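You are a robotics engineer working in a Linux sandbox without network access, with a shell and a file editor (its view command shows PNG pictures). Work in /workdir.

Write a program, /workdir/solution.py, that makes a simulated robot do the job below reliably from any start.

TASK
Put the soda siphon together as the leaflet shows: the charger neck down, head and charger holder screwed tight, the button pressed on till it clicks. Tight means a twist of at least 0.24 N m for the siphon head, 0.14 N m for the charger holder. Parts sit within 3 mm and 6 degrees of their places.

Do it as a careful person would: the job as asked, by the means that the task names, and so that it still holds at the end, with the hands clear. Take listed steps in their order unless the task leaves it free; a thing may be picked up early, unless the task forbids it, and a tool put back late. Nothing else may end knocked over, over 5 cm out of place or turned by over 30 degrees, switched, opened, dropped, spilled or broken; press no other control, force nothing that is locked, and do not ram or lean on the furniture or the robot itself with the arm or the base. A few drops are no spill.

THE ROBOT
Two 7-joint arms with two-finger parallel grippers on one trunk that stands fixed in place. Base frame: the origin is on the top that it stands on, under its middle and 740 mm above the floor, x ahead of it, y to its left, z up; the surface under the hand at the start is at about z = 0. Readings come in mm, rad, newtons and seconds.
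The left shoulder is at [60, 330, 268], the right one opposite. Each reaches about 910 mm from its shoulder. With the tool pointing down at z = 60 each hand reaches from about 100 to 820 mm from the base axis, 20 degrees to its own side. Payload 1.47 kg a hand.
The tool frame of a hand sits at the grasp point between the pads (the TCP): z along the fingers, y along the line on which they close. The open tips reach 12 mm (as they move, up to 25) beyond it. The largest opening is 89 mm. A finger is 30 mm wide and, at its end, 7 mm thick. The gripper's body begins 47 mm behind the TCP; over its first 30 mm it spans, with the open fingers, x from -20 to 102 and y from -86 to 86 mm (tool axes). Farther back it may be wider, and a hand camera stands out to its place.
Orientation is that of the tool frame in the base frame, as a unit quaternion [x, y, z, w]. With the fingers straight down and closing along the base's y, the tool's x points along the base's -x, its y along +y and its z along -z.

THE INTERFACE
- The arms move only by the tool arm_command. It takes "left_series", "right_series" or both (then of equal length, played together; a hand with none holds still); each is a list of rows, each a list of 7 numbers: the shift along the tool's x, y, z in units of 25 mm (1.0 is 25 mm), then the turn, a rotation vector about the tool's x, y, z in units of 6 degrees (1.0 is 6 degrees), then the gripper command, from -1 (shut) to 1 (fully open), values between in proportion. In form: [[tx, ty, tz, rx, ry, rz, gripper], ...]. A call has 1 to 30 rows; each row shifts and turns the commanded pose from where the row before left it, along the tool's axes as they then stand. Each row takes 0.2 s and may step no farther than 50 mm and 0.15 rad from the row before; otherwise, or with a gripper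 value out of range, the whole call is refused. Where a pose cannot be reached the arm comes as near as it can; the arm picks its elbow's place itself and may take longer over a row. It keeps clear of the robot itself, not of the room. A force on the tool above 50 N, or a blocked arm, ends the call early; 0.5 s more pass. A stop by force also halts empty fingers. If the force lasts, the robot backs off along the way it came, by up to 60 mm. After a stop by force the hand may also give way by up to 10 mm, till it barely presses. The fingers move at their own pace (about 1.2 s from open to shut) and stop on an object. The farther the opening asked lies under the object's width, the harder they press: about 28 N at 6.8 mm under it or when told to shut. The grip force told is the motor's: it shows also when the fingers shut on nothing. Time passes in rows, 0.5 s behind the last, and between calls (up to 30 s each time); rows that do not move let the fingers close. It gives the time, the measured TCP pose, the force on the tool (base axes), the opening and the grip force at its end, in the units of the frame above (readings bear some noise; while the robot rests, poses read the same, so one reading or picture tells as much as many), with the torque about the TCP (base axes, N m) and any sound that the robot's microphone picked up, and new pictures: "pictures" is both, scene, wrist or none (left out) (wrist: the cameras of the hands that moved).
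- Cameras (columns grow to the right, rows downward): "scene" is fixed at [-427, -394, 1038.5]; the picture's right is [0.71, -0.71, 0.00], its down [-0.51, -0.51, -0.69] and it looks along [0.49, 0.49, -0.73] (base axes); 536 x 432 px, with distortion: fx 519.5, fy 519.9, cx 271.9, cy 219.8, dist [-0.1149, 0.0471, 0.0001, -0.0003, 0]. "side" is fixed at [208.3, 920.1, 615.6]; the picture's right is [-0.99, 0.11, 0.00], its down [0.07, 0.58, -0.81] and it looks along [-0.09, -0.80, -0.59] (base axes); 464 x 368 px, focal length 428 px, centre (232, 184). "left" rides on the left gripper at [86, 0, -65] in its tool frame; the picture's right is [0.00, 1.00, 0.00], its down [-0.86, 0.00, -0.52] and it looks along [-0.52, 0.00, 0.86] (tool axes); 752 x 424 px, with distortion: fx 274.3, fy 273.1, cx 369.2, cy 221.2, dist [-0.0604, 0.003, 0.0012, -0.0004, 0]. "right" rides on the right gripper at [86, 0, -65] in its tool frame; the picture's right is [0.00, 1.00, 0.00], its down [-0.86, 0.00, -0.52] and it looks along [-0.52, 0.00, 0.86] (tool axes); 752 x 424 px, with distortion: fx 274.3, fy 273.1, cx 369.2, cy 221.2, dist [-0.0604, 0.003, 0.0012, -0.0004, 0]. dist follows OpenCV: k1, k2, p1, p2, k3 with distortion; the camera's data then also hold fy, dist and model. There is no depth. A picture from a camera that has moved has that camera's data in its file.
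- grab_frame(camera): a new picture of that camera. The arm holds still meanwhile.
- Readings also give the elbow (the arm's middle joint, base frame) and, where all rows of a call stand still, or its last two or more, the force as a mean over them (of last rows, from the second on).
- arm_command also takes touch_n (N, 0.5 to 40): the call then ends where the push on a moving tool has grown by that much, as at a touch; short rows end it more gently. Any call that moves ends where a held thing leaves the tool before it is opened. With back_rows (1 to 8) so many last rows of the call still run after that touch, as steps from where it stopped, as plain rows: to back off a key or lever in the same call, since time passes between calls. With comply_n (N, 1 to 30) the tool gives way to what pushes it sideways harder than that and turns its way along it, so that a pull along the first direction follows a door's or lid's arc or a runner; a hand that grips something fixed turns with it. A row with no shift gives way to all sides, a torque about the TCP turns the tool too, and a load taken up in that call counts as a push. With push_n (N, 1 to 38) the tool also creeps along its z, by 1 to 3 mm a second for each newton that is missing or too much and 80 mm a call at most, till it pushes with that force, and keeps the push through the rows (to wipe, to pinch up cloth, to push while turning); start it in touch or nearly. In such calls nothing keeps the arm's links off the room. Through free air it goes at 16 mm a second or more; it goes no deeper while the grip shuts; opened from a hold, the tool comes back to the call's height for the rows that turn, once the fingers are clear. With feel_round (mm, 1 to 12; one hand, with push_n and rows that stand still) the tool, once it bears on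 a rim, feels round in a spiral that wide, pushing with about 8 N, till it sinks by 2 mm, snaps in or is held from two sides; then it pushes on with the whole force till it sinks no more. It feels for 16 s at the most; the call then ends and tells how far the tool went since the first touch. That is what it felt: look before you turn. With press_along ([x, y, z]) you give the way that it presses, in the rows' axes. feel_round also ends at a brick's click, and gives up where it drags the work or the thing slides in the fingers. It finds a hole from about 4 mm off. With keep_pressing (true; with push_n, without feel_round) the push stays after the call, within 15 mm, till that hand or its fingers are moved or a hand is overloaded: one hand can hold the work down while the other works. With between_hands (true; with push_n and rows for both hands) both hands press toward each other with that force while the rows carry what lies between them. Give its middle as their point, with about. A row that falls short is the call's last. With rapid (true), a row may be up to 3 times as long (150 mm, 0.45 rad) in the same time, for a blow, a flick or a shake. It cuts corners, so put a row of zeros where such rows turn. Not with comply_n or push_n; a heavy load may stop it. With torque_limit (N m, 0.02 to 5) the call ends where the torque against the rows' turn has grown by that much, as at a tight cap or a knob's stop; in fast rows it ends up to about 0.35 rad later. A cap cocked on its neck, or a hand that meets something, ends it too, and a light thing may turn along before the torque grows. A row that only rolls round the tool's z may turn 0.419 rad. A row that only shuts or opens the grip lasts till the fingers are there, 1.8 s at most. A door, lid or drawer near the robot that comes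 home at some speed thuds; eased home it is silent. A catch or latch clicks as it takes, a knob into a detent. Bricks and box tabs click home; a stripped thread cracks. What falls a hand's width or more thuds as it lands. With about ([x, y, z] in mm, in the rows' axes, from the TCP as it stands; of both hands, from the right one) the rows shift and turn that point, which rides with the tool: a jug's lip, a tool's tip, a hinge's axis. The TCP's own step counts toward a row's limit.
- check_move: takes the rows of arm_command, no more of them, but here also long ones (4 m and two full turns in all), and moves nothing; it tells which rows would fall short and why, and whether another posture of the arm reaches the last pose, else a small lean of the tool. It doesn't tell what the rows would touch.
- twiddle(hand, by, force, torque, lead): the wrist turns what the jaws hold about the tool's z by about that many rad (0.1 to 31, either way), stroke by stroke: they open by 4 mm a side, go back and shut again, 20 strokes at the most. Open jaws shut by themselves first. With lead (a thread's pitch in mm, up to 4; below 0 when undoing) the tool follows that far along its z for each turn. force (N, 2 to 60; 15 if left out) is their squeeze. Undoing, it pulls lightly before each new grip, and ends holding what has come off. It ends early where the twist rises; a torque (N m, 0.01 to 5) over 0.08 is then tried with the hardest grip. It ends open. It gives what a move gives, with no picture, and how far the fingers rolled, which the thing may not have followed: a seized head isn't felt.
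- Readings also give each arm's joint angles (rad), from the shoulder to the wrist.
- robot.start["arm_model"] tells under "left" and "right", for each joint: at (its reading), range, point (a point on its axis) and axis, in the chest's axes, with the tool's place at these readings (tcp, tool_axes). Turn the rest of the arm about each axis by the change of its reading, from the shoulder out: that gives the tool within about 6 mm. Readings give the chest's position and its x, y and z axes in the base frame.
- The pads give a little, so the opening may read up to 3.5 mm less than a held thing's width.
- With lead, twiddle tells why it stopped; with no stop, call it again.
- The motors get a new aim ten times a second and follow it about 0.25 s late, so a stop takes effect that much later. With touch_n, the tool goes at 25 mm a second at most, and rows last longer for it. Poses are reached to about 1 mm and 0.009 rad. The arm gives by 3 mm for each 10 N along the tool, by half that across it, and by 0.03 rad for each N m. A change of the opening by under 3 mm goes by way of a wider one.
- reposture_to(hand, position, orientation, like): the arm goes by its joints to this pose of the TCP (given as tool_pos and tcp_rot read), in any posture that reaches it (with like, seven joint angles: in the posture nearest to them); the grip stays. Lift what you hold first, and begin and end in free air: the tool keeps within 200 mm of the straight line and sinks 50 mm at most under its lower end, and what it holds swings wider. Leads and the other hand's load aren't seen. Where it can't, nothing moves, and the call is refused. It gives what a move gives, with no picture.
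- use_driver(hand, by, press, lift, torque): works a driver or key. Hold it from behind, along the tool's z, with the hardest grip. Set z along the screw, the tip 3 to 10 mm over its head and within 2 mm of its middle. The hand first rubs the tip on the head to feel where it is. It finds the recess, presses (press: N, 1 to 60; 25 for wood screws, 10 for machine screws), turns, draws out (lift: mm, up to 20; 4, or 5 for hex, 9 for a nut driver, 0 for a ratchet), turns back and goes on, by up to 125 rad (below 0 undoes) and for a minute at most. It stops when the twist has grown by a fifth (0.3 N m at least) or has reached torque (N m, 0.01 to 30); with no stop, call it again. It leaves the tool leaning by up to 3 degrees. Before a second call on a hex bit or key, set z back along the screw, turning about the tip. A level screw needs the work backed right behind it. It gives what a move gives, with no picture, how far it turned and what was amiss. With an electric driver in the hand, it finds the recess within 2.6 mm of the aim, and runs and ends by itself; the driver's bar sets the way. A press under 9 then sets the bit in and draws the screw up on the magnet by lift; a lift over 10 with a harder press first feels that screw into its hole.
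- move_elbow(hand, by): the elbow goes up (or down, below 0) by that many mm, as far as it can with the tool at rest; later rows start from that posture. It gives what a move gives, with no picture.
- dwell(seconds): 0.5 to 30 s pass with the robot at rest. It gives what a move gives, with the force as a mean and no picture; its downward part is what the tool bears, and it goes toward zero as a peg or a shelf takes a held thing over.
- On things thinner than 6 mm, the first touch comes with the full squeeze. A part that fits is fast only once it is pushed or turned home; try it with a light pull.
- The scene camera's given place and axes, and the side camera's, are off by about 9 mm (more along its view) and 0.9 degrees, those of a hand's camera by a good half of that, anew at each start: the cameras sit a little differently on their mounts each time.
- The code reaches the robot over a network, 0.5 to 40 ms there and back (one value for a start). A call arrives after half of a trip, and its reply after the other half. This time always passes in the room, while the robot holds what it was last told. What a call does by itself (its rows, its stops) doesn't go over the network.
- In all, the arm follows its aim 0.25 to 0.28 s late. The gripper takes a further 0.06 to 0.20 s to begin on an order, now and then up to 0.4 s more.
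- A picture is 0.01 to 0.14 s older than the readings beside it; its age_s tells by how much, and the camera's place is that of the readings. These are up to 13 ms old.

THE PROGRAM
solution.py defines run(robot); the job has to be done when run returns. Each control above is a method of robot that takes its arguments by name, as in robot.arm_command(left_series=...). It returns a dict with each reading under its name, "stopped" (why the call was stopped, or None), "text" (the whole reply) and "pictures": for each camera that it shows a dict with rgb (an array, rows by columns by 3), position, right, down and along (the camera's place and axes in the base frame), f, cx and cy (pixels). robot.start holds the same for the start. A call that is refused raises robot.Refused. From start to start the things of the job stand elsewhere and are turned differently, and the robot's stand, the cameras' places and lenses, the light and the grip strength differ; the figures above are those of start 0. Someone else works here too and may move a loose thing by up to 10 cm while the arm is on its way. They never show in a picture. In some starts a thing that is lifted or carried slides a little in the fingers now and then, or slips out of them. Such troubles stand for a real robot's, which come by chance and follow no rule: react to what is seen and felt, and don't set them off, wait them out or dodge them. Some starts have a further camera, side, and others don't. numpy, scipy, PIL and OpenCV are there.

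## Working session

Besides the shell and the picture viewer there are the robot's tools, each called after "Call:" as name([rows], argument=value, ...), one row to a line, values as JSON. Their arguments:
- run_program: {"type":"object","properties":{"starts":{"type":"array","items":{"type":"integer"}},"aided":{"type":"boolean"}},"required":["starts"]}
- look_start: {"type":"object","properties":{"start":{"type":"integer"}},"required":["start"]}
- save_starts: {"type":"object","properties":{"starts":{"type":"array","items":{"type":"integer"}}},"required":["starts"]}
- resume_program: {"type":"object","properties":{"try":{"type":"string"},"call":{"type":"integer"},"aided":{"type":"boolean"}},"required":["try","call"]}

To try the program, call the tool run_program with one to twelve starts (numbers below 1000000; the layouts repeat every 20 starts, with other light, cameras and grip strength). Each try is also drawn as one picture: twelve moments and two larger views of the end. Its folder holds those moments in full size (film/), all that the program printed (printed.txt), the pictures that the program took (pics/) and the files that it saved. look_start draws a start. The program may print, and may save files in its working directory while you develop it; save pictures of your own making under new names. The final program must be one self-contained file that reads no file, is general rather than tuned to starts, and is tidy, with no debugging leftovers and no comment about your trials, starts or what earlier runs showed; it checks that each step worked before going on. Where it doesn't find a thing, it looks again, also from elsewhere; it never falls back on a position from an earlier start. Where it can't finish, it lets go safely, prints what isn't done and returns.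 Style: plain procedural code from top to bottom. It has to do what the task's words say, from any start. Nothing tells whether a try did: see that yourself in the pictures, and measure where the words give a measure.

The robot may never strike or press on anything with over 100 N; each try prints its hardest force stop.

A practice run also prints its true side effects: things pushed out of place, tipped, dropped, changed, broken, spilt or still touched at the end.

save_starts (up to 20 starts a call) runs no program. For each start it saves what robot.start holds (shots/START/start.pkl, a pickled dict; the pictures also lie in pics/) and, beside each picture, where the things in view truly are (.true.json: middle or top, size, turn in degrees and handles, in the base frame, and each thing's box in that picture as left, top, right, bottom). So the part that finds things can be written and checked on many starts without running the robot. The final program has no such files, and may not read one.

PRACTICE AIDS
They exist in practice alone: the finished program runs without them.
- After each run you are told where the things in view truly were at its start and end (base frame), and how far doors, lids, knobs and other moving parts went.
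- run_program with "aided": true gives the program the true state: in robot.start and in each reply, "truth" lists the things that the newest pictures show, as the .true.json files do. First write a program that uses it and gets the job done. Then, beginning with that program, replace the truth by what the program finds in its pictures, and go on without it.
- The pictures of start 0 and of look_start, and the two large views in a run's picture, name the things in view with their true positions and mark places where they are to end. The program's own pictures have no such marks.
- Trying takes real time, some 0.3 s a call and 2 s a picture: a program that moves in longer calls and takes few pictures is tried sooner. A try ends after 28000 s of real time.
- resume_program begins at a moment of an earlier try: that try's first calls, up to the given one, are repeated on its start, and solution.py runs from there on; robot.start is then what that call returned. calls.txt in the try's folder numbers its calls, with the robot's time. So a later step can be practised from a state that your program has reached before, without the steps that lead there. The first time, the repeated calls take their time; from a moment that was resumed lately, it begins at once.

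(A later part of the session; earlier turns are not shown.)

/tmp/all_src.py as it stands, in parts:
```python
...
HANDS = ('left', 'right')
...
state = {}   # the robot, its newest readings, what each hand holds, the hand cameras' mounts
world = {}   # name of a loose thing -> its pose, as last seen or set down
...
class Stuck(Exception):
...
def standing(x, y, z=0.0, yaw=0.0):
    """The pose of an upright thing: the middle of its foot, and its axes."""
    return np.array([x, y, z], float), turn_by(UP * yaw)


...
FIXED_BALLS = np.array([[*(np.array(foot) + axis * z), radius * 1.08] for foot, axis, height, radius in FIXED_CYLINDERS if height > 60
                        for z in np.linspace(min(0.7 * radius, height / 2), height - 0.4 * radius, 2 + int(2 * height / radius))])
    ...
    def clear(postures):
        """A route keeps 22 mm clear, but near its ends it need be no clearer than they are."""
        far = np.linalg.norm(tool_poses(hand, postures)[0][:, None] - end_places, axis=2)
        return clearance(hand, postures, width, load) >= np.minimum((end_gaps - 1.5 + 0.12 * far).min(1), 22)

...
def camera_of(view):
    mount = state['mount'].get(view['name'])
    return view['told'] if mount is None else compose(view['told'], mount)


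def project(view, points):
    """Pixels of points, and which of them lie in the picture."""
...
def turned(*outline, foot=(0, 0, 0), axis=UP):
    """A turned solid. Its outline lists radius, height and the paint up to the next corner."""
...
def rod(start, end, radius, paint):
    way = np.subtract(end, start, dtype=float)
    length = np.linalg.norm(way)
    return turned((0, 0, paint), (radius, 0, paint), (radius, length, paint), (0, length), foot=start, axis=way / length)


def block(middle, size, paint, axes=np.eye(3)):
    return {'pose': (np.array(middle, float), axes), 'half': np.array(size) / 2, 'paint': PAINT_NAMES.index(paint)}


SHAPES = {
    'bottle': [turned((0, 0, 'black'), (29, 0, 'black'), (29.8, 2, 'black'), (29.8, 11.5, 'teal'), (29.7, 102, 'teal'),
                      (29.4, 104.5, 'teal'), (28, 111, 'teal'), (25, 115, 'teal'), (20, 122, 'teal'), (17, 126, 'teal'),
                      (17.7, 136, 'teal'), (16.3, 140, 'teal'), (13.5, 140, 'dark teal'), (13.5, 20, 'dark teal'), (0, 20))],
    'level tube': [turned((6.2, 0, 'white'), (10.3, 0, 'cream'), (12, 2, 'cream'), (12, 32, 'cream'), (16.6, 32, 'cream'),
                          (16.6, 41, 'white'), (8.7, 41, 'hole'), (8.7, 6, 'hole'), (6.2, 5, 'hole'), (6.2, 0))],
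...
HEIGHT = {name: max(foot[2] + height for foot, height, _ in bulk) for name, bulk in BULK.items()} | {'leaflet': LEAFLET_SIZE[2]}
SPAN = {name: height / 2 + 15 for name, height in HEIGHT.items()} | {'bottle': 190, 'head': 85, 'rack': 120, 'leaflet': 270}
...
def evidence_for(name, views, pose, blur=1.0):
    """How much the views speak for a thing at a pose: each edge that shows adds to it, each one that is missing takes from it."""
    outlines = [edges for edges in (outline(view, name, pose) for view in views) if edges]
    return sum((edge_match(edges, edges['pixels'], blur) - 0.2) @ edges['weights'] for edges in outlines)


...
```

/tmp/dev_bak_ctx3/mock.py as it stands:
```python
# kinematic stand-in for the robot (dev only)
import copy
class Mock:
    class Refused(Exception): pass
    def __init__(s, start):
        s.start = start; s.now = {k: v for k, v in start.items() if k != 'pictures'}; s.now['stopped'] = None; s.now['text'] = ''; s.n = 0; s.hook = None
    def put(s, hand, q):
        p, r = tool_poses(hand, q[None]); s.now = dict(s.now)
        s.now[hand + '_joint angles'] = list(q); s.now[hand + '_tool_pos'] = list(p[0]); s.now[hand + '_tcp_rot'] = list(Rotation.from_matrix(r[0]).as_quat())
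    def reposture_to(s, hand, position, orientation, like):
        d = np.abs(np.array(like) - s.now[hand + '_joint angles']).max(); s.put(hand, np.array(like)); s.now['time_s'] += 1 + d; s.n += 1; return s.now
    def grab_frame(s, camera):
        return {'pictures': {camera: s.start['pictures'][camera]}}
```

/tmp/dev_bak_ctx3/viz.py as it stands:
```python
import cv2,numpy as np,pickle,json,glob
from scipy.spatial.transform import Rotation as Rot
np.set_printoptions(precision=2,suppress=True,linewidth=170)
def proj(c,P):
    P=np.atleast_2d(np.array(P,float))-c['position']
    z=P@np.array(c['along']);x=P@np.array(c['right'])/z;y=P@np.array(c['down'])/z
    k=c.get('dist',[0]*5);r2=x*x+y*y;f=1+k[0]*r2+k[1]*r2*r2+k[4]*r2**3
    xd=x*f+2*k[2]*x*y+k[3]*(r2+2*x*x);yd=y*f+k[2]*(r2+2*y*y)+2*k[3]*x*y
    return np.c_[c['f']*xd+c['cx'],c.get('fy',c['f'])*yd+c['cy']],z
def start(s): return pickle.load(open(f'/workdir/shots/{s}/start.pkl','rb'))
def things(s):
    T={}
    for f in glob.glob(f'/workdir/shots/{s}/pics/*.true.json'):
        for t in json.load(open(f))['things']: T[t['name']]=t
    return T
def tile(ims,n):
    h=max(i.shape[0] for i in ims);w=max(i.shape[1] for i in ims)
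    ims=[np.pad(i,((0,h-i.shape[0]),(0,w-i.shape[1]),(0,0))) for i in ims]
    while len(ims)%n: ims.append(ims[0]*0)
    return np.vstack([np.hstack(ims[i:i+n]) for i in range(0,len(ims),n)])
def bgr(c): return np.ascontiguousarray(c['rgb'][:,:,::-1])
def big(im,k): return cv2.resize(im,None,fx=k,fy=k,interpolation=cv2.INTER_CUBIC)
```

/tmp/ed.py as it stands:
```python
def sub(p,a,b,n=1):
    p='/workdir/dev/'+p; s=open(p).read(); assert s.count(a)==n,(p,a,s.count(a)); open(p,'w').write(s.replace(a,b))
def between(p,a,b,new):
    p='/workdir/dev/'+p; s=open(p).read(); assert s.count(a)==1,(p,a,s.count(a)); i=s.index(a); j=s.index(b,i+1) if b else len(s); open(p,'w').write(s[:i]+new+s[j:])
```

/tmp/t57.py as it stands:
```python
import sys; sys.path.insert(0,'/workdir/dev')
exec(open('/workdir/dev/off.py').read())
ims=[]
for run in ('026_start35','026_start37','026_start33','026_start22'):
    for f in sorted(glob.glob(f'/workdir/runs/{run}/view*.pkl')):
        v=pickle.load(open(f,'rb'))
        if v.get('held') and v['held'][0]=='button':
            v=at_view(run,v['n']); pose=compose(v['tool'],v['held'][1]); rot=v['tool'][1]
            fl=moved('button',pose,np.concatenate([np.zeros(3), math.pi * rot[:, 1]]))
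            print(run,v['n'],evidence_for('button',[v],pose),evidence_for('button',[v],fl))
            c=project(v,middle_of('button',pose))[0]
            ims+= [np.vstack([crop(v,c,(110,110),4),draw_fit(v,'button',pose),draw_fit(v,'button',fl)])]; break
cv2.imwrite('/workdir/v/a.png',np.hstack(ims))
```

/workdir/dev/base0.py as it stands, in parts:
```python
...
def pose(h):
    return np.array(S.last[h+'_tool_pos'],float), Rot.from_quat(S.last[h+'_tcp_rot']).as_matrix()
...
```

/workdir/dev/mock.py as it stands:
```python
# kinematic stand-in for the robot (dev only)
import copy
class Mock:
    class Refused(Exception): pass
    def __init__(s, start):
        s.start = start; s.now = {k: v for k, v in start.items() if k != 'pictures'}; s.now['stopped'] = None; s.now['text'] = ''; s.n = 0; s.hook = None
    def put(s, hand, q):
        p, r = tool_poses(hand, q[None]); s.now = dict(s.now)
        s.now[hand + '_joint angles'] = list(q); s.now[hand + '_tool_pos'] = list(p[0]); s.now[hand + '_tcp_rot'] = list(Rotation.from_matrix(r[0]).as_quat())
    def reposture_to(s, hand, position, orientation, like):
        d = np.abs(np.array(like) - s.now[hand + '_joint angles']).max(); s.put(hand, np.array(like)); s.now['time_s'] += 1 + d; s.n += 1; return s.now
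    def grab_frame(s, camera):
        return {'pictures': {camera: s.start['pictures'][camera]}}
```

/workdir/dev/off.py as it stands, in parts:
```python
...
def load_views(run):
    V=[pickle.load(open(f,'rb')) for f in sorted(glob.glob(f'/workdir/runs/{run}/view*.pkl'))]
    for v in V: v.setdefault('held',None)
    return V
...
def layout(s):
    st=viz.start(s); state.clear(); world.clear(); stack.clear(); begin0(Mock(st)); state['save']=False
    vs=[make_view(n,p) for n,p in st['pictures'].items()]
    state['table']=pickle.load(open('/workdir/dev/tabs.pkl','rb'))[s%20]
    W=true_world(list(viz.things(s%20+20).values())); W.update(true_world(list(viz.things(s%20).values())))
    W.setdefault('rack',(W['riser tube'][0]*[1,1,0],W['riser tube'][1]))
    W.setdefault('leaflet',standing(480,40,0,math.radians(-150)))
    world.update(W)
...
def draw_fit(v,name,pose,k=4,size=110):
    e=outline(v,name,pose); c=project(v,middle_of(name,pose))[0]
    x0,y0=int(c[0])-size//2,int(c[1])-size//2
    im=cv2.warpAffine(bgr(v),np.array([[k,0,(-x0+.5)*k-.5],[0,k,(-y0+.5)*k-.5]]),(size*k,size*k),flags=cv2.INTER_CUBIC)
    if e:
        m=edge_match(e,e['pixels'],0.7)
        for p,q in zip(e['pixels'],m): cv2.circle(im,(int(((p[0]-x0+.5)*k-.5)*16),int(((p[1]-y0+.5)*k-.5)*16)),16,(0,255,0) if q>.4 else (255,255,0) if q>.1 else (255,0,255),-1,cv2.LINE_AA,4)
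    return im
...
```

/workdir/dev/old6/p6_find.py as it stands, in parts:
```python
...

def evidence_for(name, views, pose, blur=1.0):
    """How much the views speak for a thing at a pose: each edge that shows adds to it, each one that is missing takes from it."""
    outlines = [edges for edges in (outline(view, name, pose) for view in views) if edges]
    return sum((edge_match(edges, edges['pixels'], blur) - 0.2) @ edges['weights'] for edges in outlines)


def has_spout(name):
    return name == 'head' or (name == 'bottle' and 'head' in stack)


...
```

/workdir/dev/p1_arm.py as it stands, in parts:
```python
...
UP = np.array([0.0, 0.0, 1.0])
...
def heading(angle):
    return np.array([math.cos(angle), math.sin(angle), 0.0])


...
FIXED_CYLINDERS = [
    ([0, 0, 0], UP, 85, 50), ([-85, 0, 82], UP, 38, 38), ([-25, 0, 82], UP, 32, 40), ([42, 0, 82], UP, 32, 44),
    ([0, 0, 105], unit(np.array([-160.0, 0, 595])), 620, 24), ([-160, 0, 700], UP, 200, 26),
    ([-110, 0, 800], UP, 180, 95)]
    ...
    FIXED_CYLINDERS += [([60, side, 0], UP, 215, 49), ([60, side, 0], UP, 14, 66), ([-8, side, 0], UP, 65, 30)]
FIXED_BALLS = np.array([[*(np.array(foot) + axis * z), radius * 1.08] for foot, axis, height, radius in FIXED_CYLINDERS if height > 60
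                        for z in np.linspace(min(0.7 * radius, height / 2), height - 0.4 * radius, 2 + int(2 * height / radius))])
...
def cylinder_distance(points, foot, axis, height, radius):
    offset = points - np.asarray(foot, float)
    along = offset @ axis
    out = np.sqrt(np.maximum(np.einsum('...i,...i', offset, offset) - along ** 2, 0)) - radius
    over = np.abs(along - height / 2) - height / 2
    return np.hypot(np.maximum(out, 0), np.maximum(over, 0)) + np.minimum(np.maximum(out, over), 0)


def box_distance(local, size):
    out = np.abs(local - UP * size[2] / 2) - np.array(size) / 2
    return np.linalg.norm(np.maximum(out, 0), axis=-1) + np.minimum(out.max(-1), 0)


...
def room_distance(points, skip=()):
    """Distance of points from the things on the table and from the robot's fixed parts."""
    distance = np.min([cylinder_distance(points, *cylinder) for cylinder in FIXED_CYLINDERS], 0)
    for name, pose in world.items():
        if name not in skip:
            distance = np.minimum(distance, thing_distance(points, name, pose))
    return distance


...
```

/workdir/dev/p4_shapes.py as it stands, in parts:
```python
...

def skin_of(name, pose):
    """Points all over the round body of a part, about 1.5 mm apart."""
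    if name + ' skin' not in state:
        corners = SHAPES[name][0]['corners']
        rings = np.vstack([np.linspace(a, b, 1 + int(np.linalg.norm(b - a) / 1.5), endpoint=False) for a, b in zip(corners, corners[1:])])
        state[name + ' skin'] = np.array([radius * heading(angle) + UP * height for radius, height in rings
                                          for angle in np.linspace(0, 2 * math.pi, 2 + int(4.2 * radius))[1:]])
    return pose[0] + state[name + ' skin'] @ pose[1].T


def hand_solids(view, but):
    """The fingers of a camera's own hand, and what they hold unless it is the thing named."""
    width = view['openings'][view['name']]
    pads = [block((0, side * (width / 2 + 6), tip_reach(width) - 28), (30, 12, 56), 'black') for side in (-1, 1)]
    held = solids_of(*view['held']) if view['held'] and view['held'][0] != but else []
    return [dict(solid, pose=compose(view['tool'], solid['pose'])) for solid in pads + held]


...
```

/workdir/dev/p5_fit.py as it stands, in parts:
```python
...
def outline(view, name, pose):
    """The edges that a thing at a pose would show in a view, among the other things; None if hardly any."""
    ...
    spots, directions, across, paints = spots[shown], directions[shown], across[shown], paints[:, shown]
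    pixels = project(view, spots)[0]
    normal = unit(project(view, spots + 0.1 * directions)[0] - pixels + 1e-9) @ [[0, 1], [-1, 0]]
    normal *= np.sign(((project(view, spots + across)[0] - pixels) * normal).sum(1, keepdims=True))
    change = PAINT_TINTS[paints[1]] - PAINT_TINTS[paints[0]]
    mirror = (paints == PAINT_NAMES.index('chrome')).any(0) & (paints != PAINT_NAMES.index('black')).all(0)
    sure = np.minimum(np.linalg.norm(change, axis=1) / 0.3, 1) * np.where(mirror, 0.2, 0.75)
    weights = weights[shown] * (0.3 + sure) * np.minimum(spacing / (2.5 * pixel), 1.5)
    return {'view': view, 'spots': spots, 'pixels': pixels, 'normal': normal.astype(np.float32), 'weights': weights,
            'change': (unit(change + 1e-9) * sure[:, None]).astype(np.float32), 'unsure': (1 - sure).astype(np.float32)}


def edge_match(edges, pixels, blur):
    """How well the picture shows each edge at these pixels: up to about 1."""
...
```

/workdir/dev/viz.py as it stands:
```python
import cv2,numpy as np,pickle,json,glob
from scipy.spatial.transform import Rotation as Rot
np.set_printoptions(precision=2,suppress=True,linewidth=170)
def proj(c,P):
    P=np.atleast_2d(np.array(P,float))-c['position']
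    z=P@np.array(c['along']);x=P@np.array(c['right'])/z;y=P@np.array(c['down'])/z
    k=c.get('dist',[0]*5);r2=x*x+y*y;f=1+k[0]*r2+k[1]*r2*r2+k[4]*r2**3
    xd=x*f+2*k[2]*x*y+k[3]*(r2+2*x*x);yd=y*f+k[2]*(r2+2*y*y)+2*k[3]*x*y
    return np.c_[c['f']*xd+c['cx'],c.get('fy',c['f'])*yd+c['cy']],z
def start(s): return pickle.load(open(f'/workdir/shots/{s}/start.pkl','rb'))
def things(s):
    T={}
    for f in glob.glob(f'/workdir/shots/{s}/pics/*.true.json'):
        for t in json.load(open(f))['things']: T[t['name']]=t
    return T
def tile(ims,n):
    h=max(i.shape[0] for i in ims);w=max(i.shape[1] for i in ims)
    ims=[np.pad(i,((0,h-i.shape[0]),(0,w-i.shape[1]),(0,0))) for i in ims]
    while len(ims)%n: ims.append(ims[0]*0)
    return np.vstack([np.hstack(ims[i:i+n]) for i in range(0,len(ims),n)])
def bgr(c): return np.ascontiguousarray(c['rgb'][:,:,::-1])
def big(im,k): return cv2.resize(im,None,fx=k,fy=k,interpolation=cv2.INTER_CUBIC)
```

View /workdir/v/a.png

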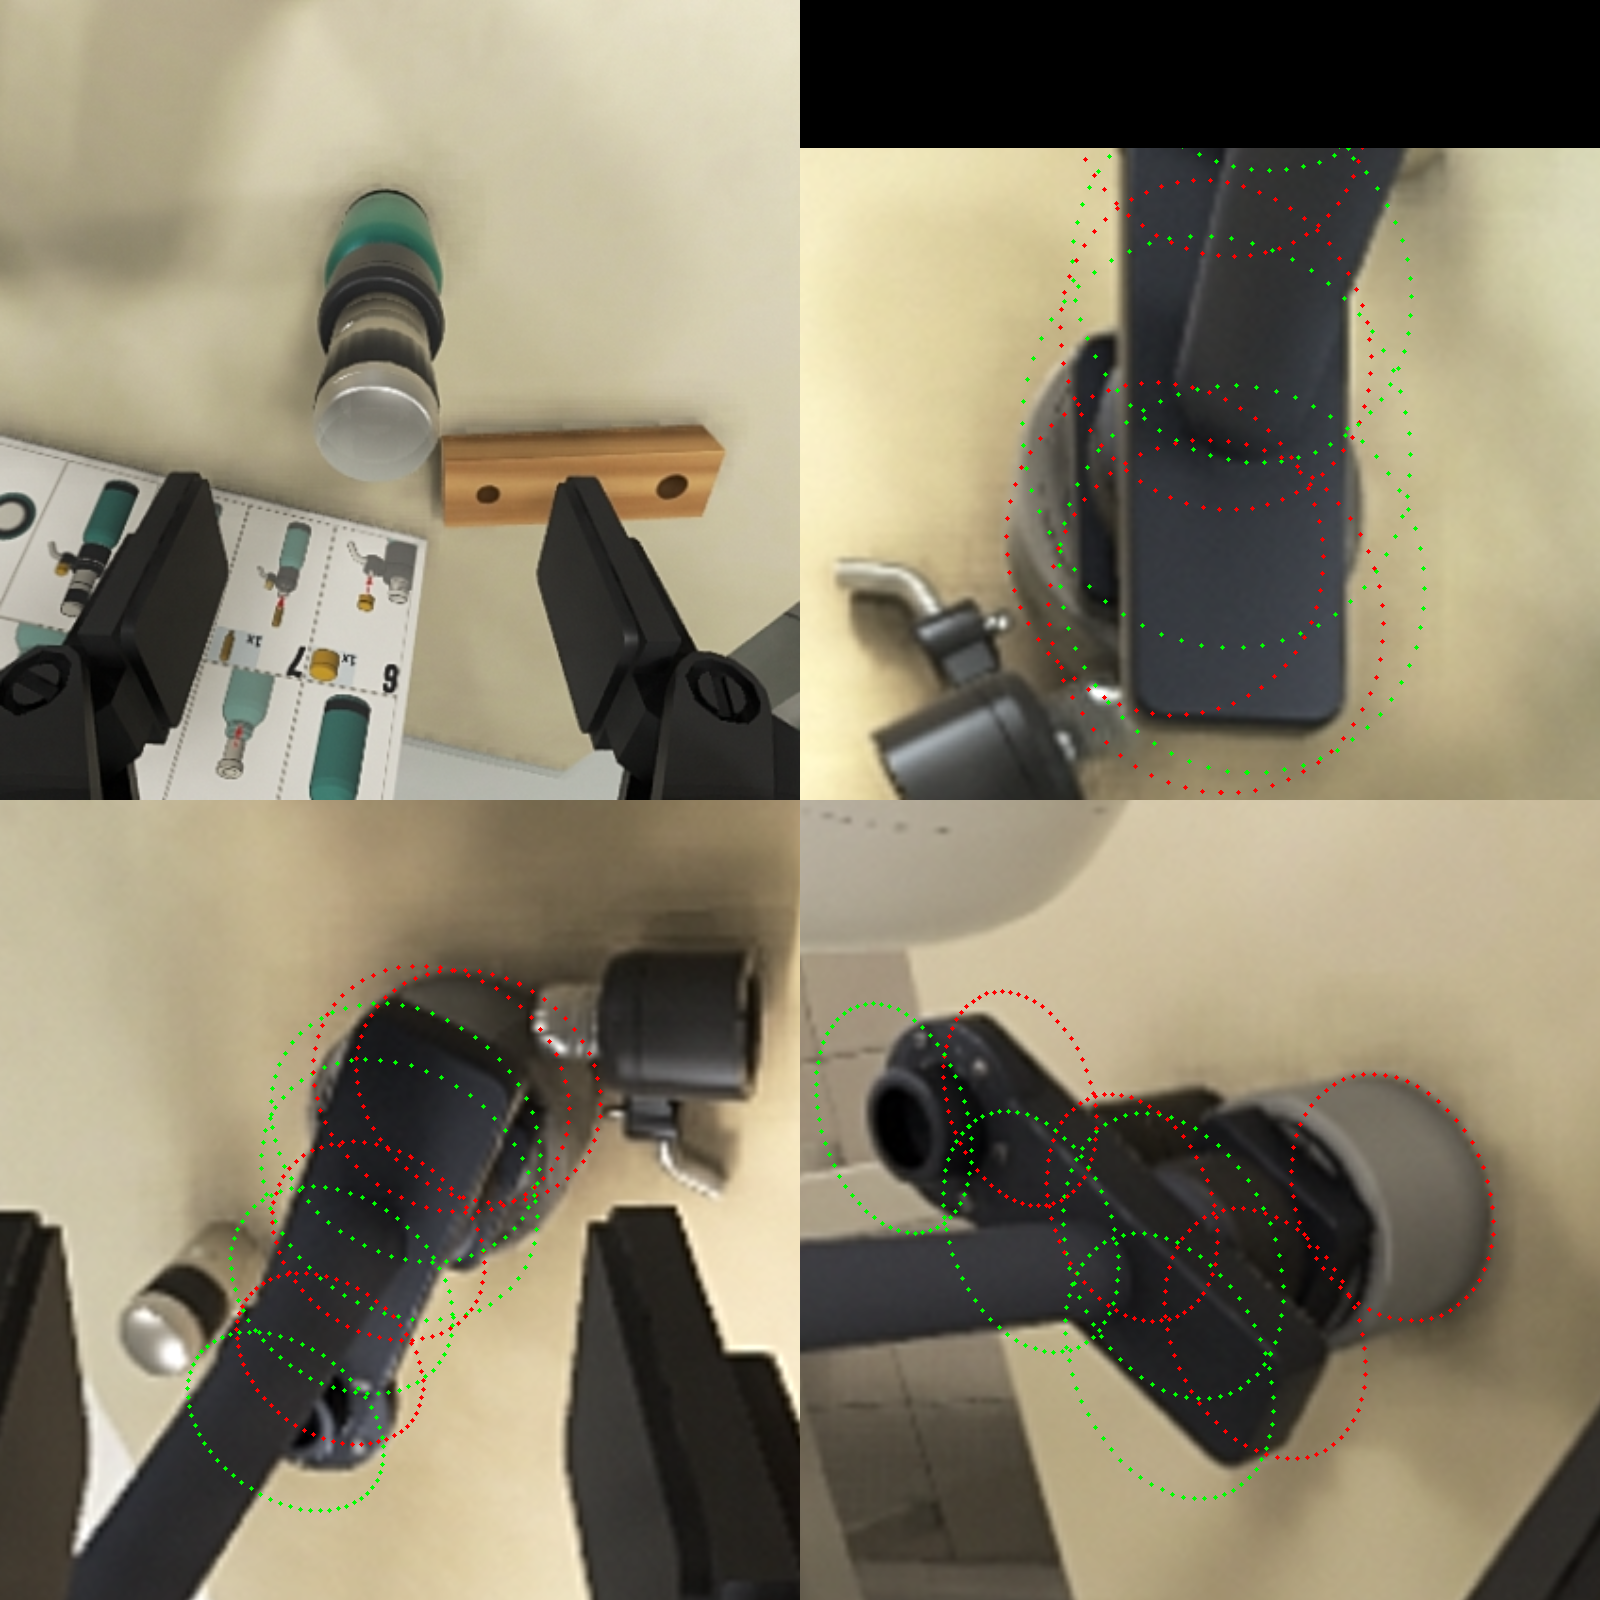

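```bash
cd /workdir; cat > /tmp/t61.py <<'E'
import sys; sys.path.insert(0,'/workdir/dev')
exec(open('/workdir/dev/off.py').read())
layout(19); world.clear(); FIXED_BALLS=FIXED_BALLS[FIXED_BALLS[:,1]!=0]
V=[]
for run in ('026_start39','026_start31','026_start33','026_start37'):
    A=load_views(run)[:48]; m=A[-1]['mounts']
    for v in A:
        if v['name'] in HANDS:
            state['mount']=m; v['told']=camera_of(v); state['mount']={}; v.pop('balls',None)
            far=np.linalg.norm(v['told'][0]-[0,0,100])
            if far<520 and project(v,np.array([[60,0,100.],[-100,0,100]]))[1].all(): V.append(v)
    del A
V=sorted(V,key=lambda v:np.linalg.norm(v['told'][0]-[0,0,100]))[:20]; print(len(V))
HEIGHT['mast']=100; SPAN['mast']=100
def shape(p):
    x1,hw,z0,z1,y0=p[:5]
    return [block(((x1-85)/2,y0,(z0+z1)/2),(x1+85,2*hw,z1-z0),'black')]
def score(p,blur):
    SHAPES['mast']=shape(p); return evidence_for('mast',V,standing(0,0),blur)
p=np.array([65,28,90,108,0.])
for blur,st in ((2.0,3),(1.0,1.5),(0.7,.5)):
    for _ in range(2):
        for i in range(5):
            c=[p+np.eye(5)[i]*st*k for k in range(-3,4)]; p=max(c,key=lambda q:score(q,blur))
    print(p,score(p,blur))
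SHAPES['mast']=shape(p)+[turned((0,0,'grey'),(49,0,'grey'),(49,42,'grey'),(40,44,'black'),(40,62,'black'),(30,64,'black'),(30,90,'black'),(0,90)),rod((-85,0,p[2]),(-85,0,p[3]),p[1],'black'),rod((-85,0,p[3]),(-85,0,p[3]+14),19,'black')]
ims=[]
for v in V[:12]:
    far=np.linalg.norm(v['told'][0]-[0,0,100]); ims.append(cv2.resize(draw_fit(v,'mast',standing(0,0),3,int(274*300/far)),(480,480)))
cv2.imwrite('/workdir/v/a.png',np.vstack([np.hstack(ims[i:i+4]) for i in (0,4,8)]))
E
python /tmp/t61.py
```

```text
20
[ 71.  25.  90. 108.   0.] 475.6698907608519
[ 72.5  25.   90.  109.5   0. ] 409.81388226615854
[ 72.   25.   90.  109.5   0.5] 400.70855064822297
```

View /workdir/v/a.png

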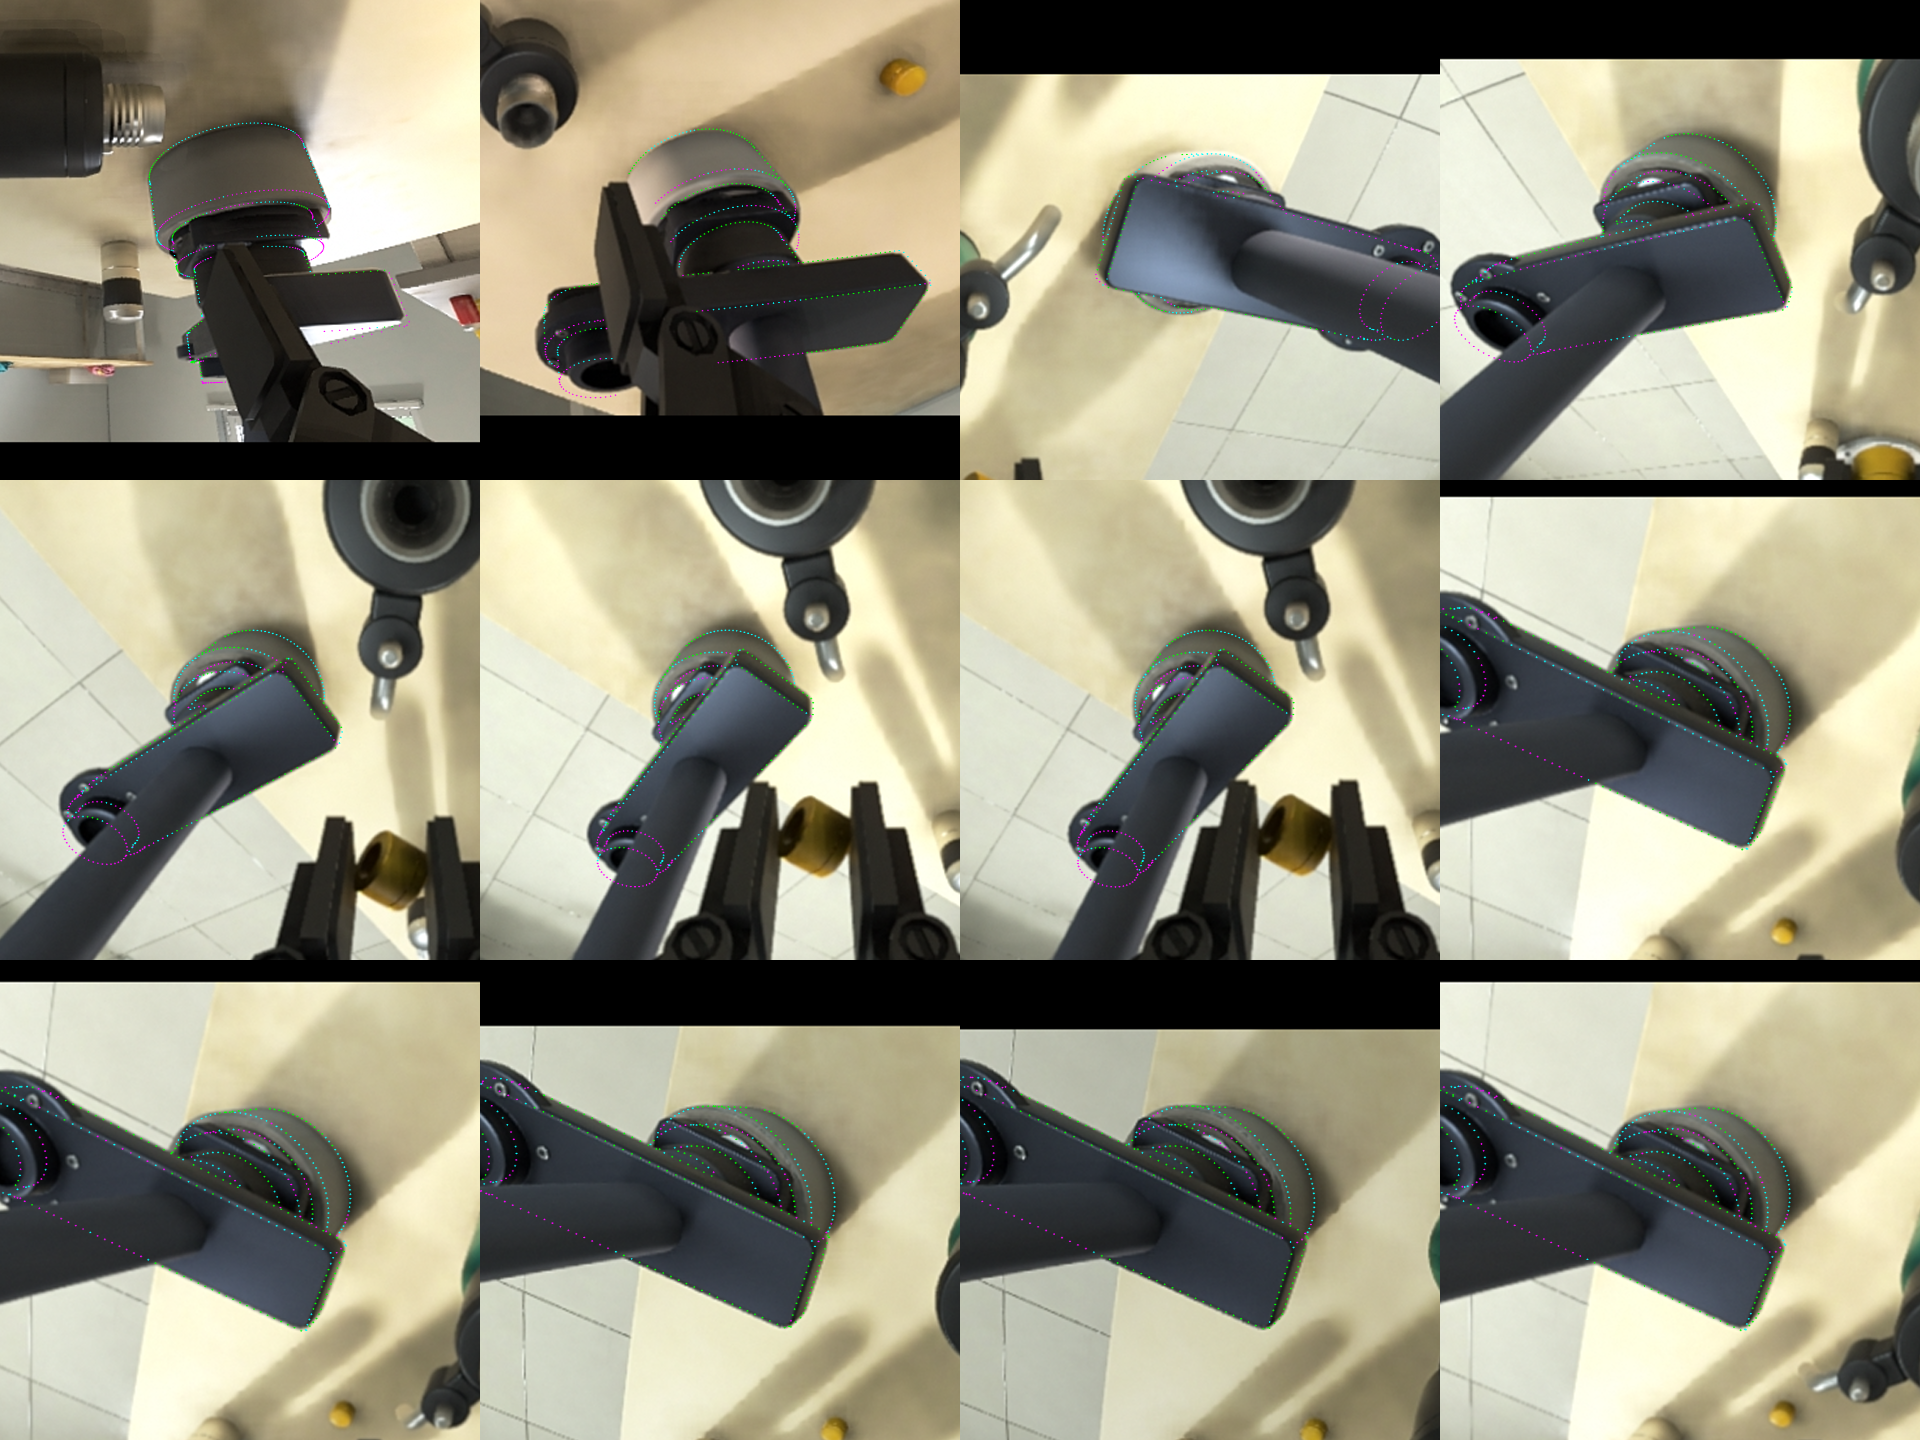

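```bash
cd /workdir; python - <<'E'
exec(open('/tmp/ed.py').read())
# mast
sub('p1_arm.py','''    ([0, 0, 0], UP, 85, 50), ([-85, 0, 82], UP, 38, 38), ([-25, 0, 82], UP, 32, 40), ([42, 0, 82], UP, 32, 44),
''','''    ([0, 0, 0], UP, 64, 50), ([0, 0, 0], UP, 90, 38), ([-88, 0, 86], UP, 36, 33),
''')
sub('p1_arm.py','''FIXED_BALLS = np''','''BRACKET_FOOT, BRACKET_SIZE = np.array([-7.0, 0.0, 88.0]), (162.0, 54.0, 24.0)
FIXED_BALLS = np''')
sub('p1_arm.py','''    distance = np.min([cylinder_distance(points, *cylinder) for cylinder in FIXED_CYLINDERS], 0)
''','''    distance = np.min([cylinder_distance(points, *cylinder) for cylinder in FIXED_CYLINDERS], 0)
    distance = np.minimum(distance, box_distance(points - BRACKET_FOOT, BRACKET_SIZE))
''')
# skin
between('p4_shapes.py','def skin_of(','def hand_solids(','''def points_on(solid):
    """Points all over a turned solid, about 1.2 mm apart."""
    corners = solid['corners']
    rings = np.vstack([np.linspace(a, b, 1 + int(np.linalg.norm(b - a) / 1.2), endpoint=False) for a, b in zip(corners, corners[1:])])
    points = [radius * heading(angle) + UP * height for radius, height in rings
              for angle in np.linspace(0, 2 * math.pi, 2 + int(5.2 * radius))[1:]]
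    return solid['pose'][0] + points @ solid['pose'][1].T


def skin_of(name, pose):
    if name + ' skin' not in state:
        state[name + ' skin'] = np.vstack([points_on(solid) for solid in SHAPES[name] if 'corners' in solid])
    return pose[0] + state[name + ' skin'] @ pose[1].T


''')
# evidence
sub('p5_fit.py',"""    return {'view': view, 'spots': spots, 'pixels': pixels, 'normal': normal.astype(np.float32), 'weights': weights,
""","""    return {'view': view, 'spots': spots, 'pixels': pixels, 'normal': normal.astype(np.float32), 'weights': weights,
            'spacing': spacing / pixel,
""")
between('p6_find.py','def evidence_for(','def has_spout(','''def crowding(edges):
    """How many edges of an outline fall on the same line in the picture as each one."""
    pixels, normal, spacing = edges['pixels'].astype(np.float32), edges['normal'], np.float32(edges['spacing'])
    across, along = [way @ pixels.T - (way * pixels).sum(1, keepdims=True) for way in (normal, normal[:, ::-1] * np.float32([1, -1]))]
    close = np.exp(-(across / 1.8) ** 2 - (along / spacing) ** 2) * (normal @ normal.T) ** 2
    return np.maximum(close @ edges['weights'] / (close.diagonal() * math.sqrt(math.pi) * min(spacing / 2.5, 1.5)), 1)


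def evidence_for(name, views, pose, blur=1.0):
    """How much the views speak for a thing at a pose: each edge that shows adds to it, each one that is missing takes from it."""
    outlines = [edges for edges in (outline(view, name, pose) for view in views) if edges]
    return sum((edge_match(edges, edges['pixels'], blur) - 0.2) @ (edges['weights'] / crowding(edges)) for edges in outlines)


''')
sub('p6_find.py','(close.diagonal() * math.sqrt(math.pi)','(math.sqrt(math.pi)')
E
python /tmp/t57.py; cat /tmp/t45.py
```

```text
026_start35 34 10.276158609155122 10.924558368935815
026_start37 37 10.348362607933655 11.42750873947189
026_start33 34 10.201694343748986 10.726453348746311
026_start22 37 14.937030661708771 14.200502803349716
exec(open('/tmp/t35.py').read().split("if __name__")[0])
log_found=lambda *a:None
names=sys.argv[2].split(',') if len(sys.argv)>2 else ['level tube','riser tube','gasket','charger','head','button','holder']
def centre(name,pose):
    k=skin_of(name,pose); return (k.min(0)+k.max(0))/2
for i in map(int,sys.argv[1]):
  run=R[i]; V=load_views(run); T=last_truth(V); layout(int(run[-2:])%20); state['mount']=V[-1]['mounts']
  W={k:v for k,v in V[-1]['world'].items() if k in('leaflet','rack','bottle')}
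  vs=[v for v in V if v['tag']=='dropped']
  for name in names:
    if name not in T: continue
    world.clear(); world.update(W); c=np.array(T[name]['centre'])
    near=c+[60,-40,0]
    use=sorted(vs,key=lambda v:-sight_of(v,c[None])[0])[:4]
    t0=time.time(); find_part(name,use,near,250)
    F=sorted([(round(m,2),round(np.linalg.norm(centre(name,p)-c)),round(np.degrees(np.arccos(p[1][2,2].clip(-1,1)))),round(evidence_for(name,nearest_views(use,middle_of(name,p),4),p))) for p,m in state['fits']],reverse=True)
    good=[f for f in F if f[1]<15][:3]; bad=[f for f in F if f[1]>=15][:1]
    print(run[-2:],name[:5],'t',T[name]['tilt'],'FOUND %s t%.0f'%((centre(name,world[name])-c).round(0),np.degrees(np.arccos(world[name][1][2,2].clip(-1,1)))) if name in world else 'none','%.0fs'%(time.time()-t0),str(good).replace('np.float64',''),'bad',str(bad).replace('np.float64',''),flush=True)
```

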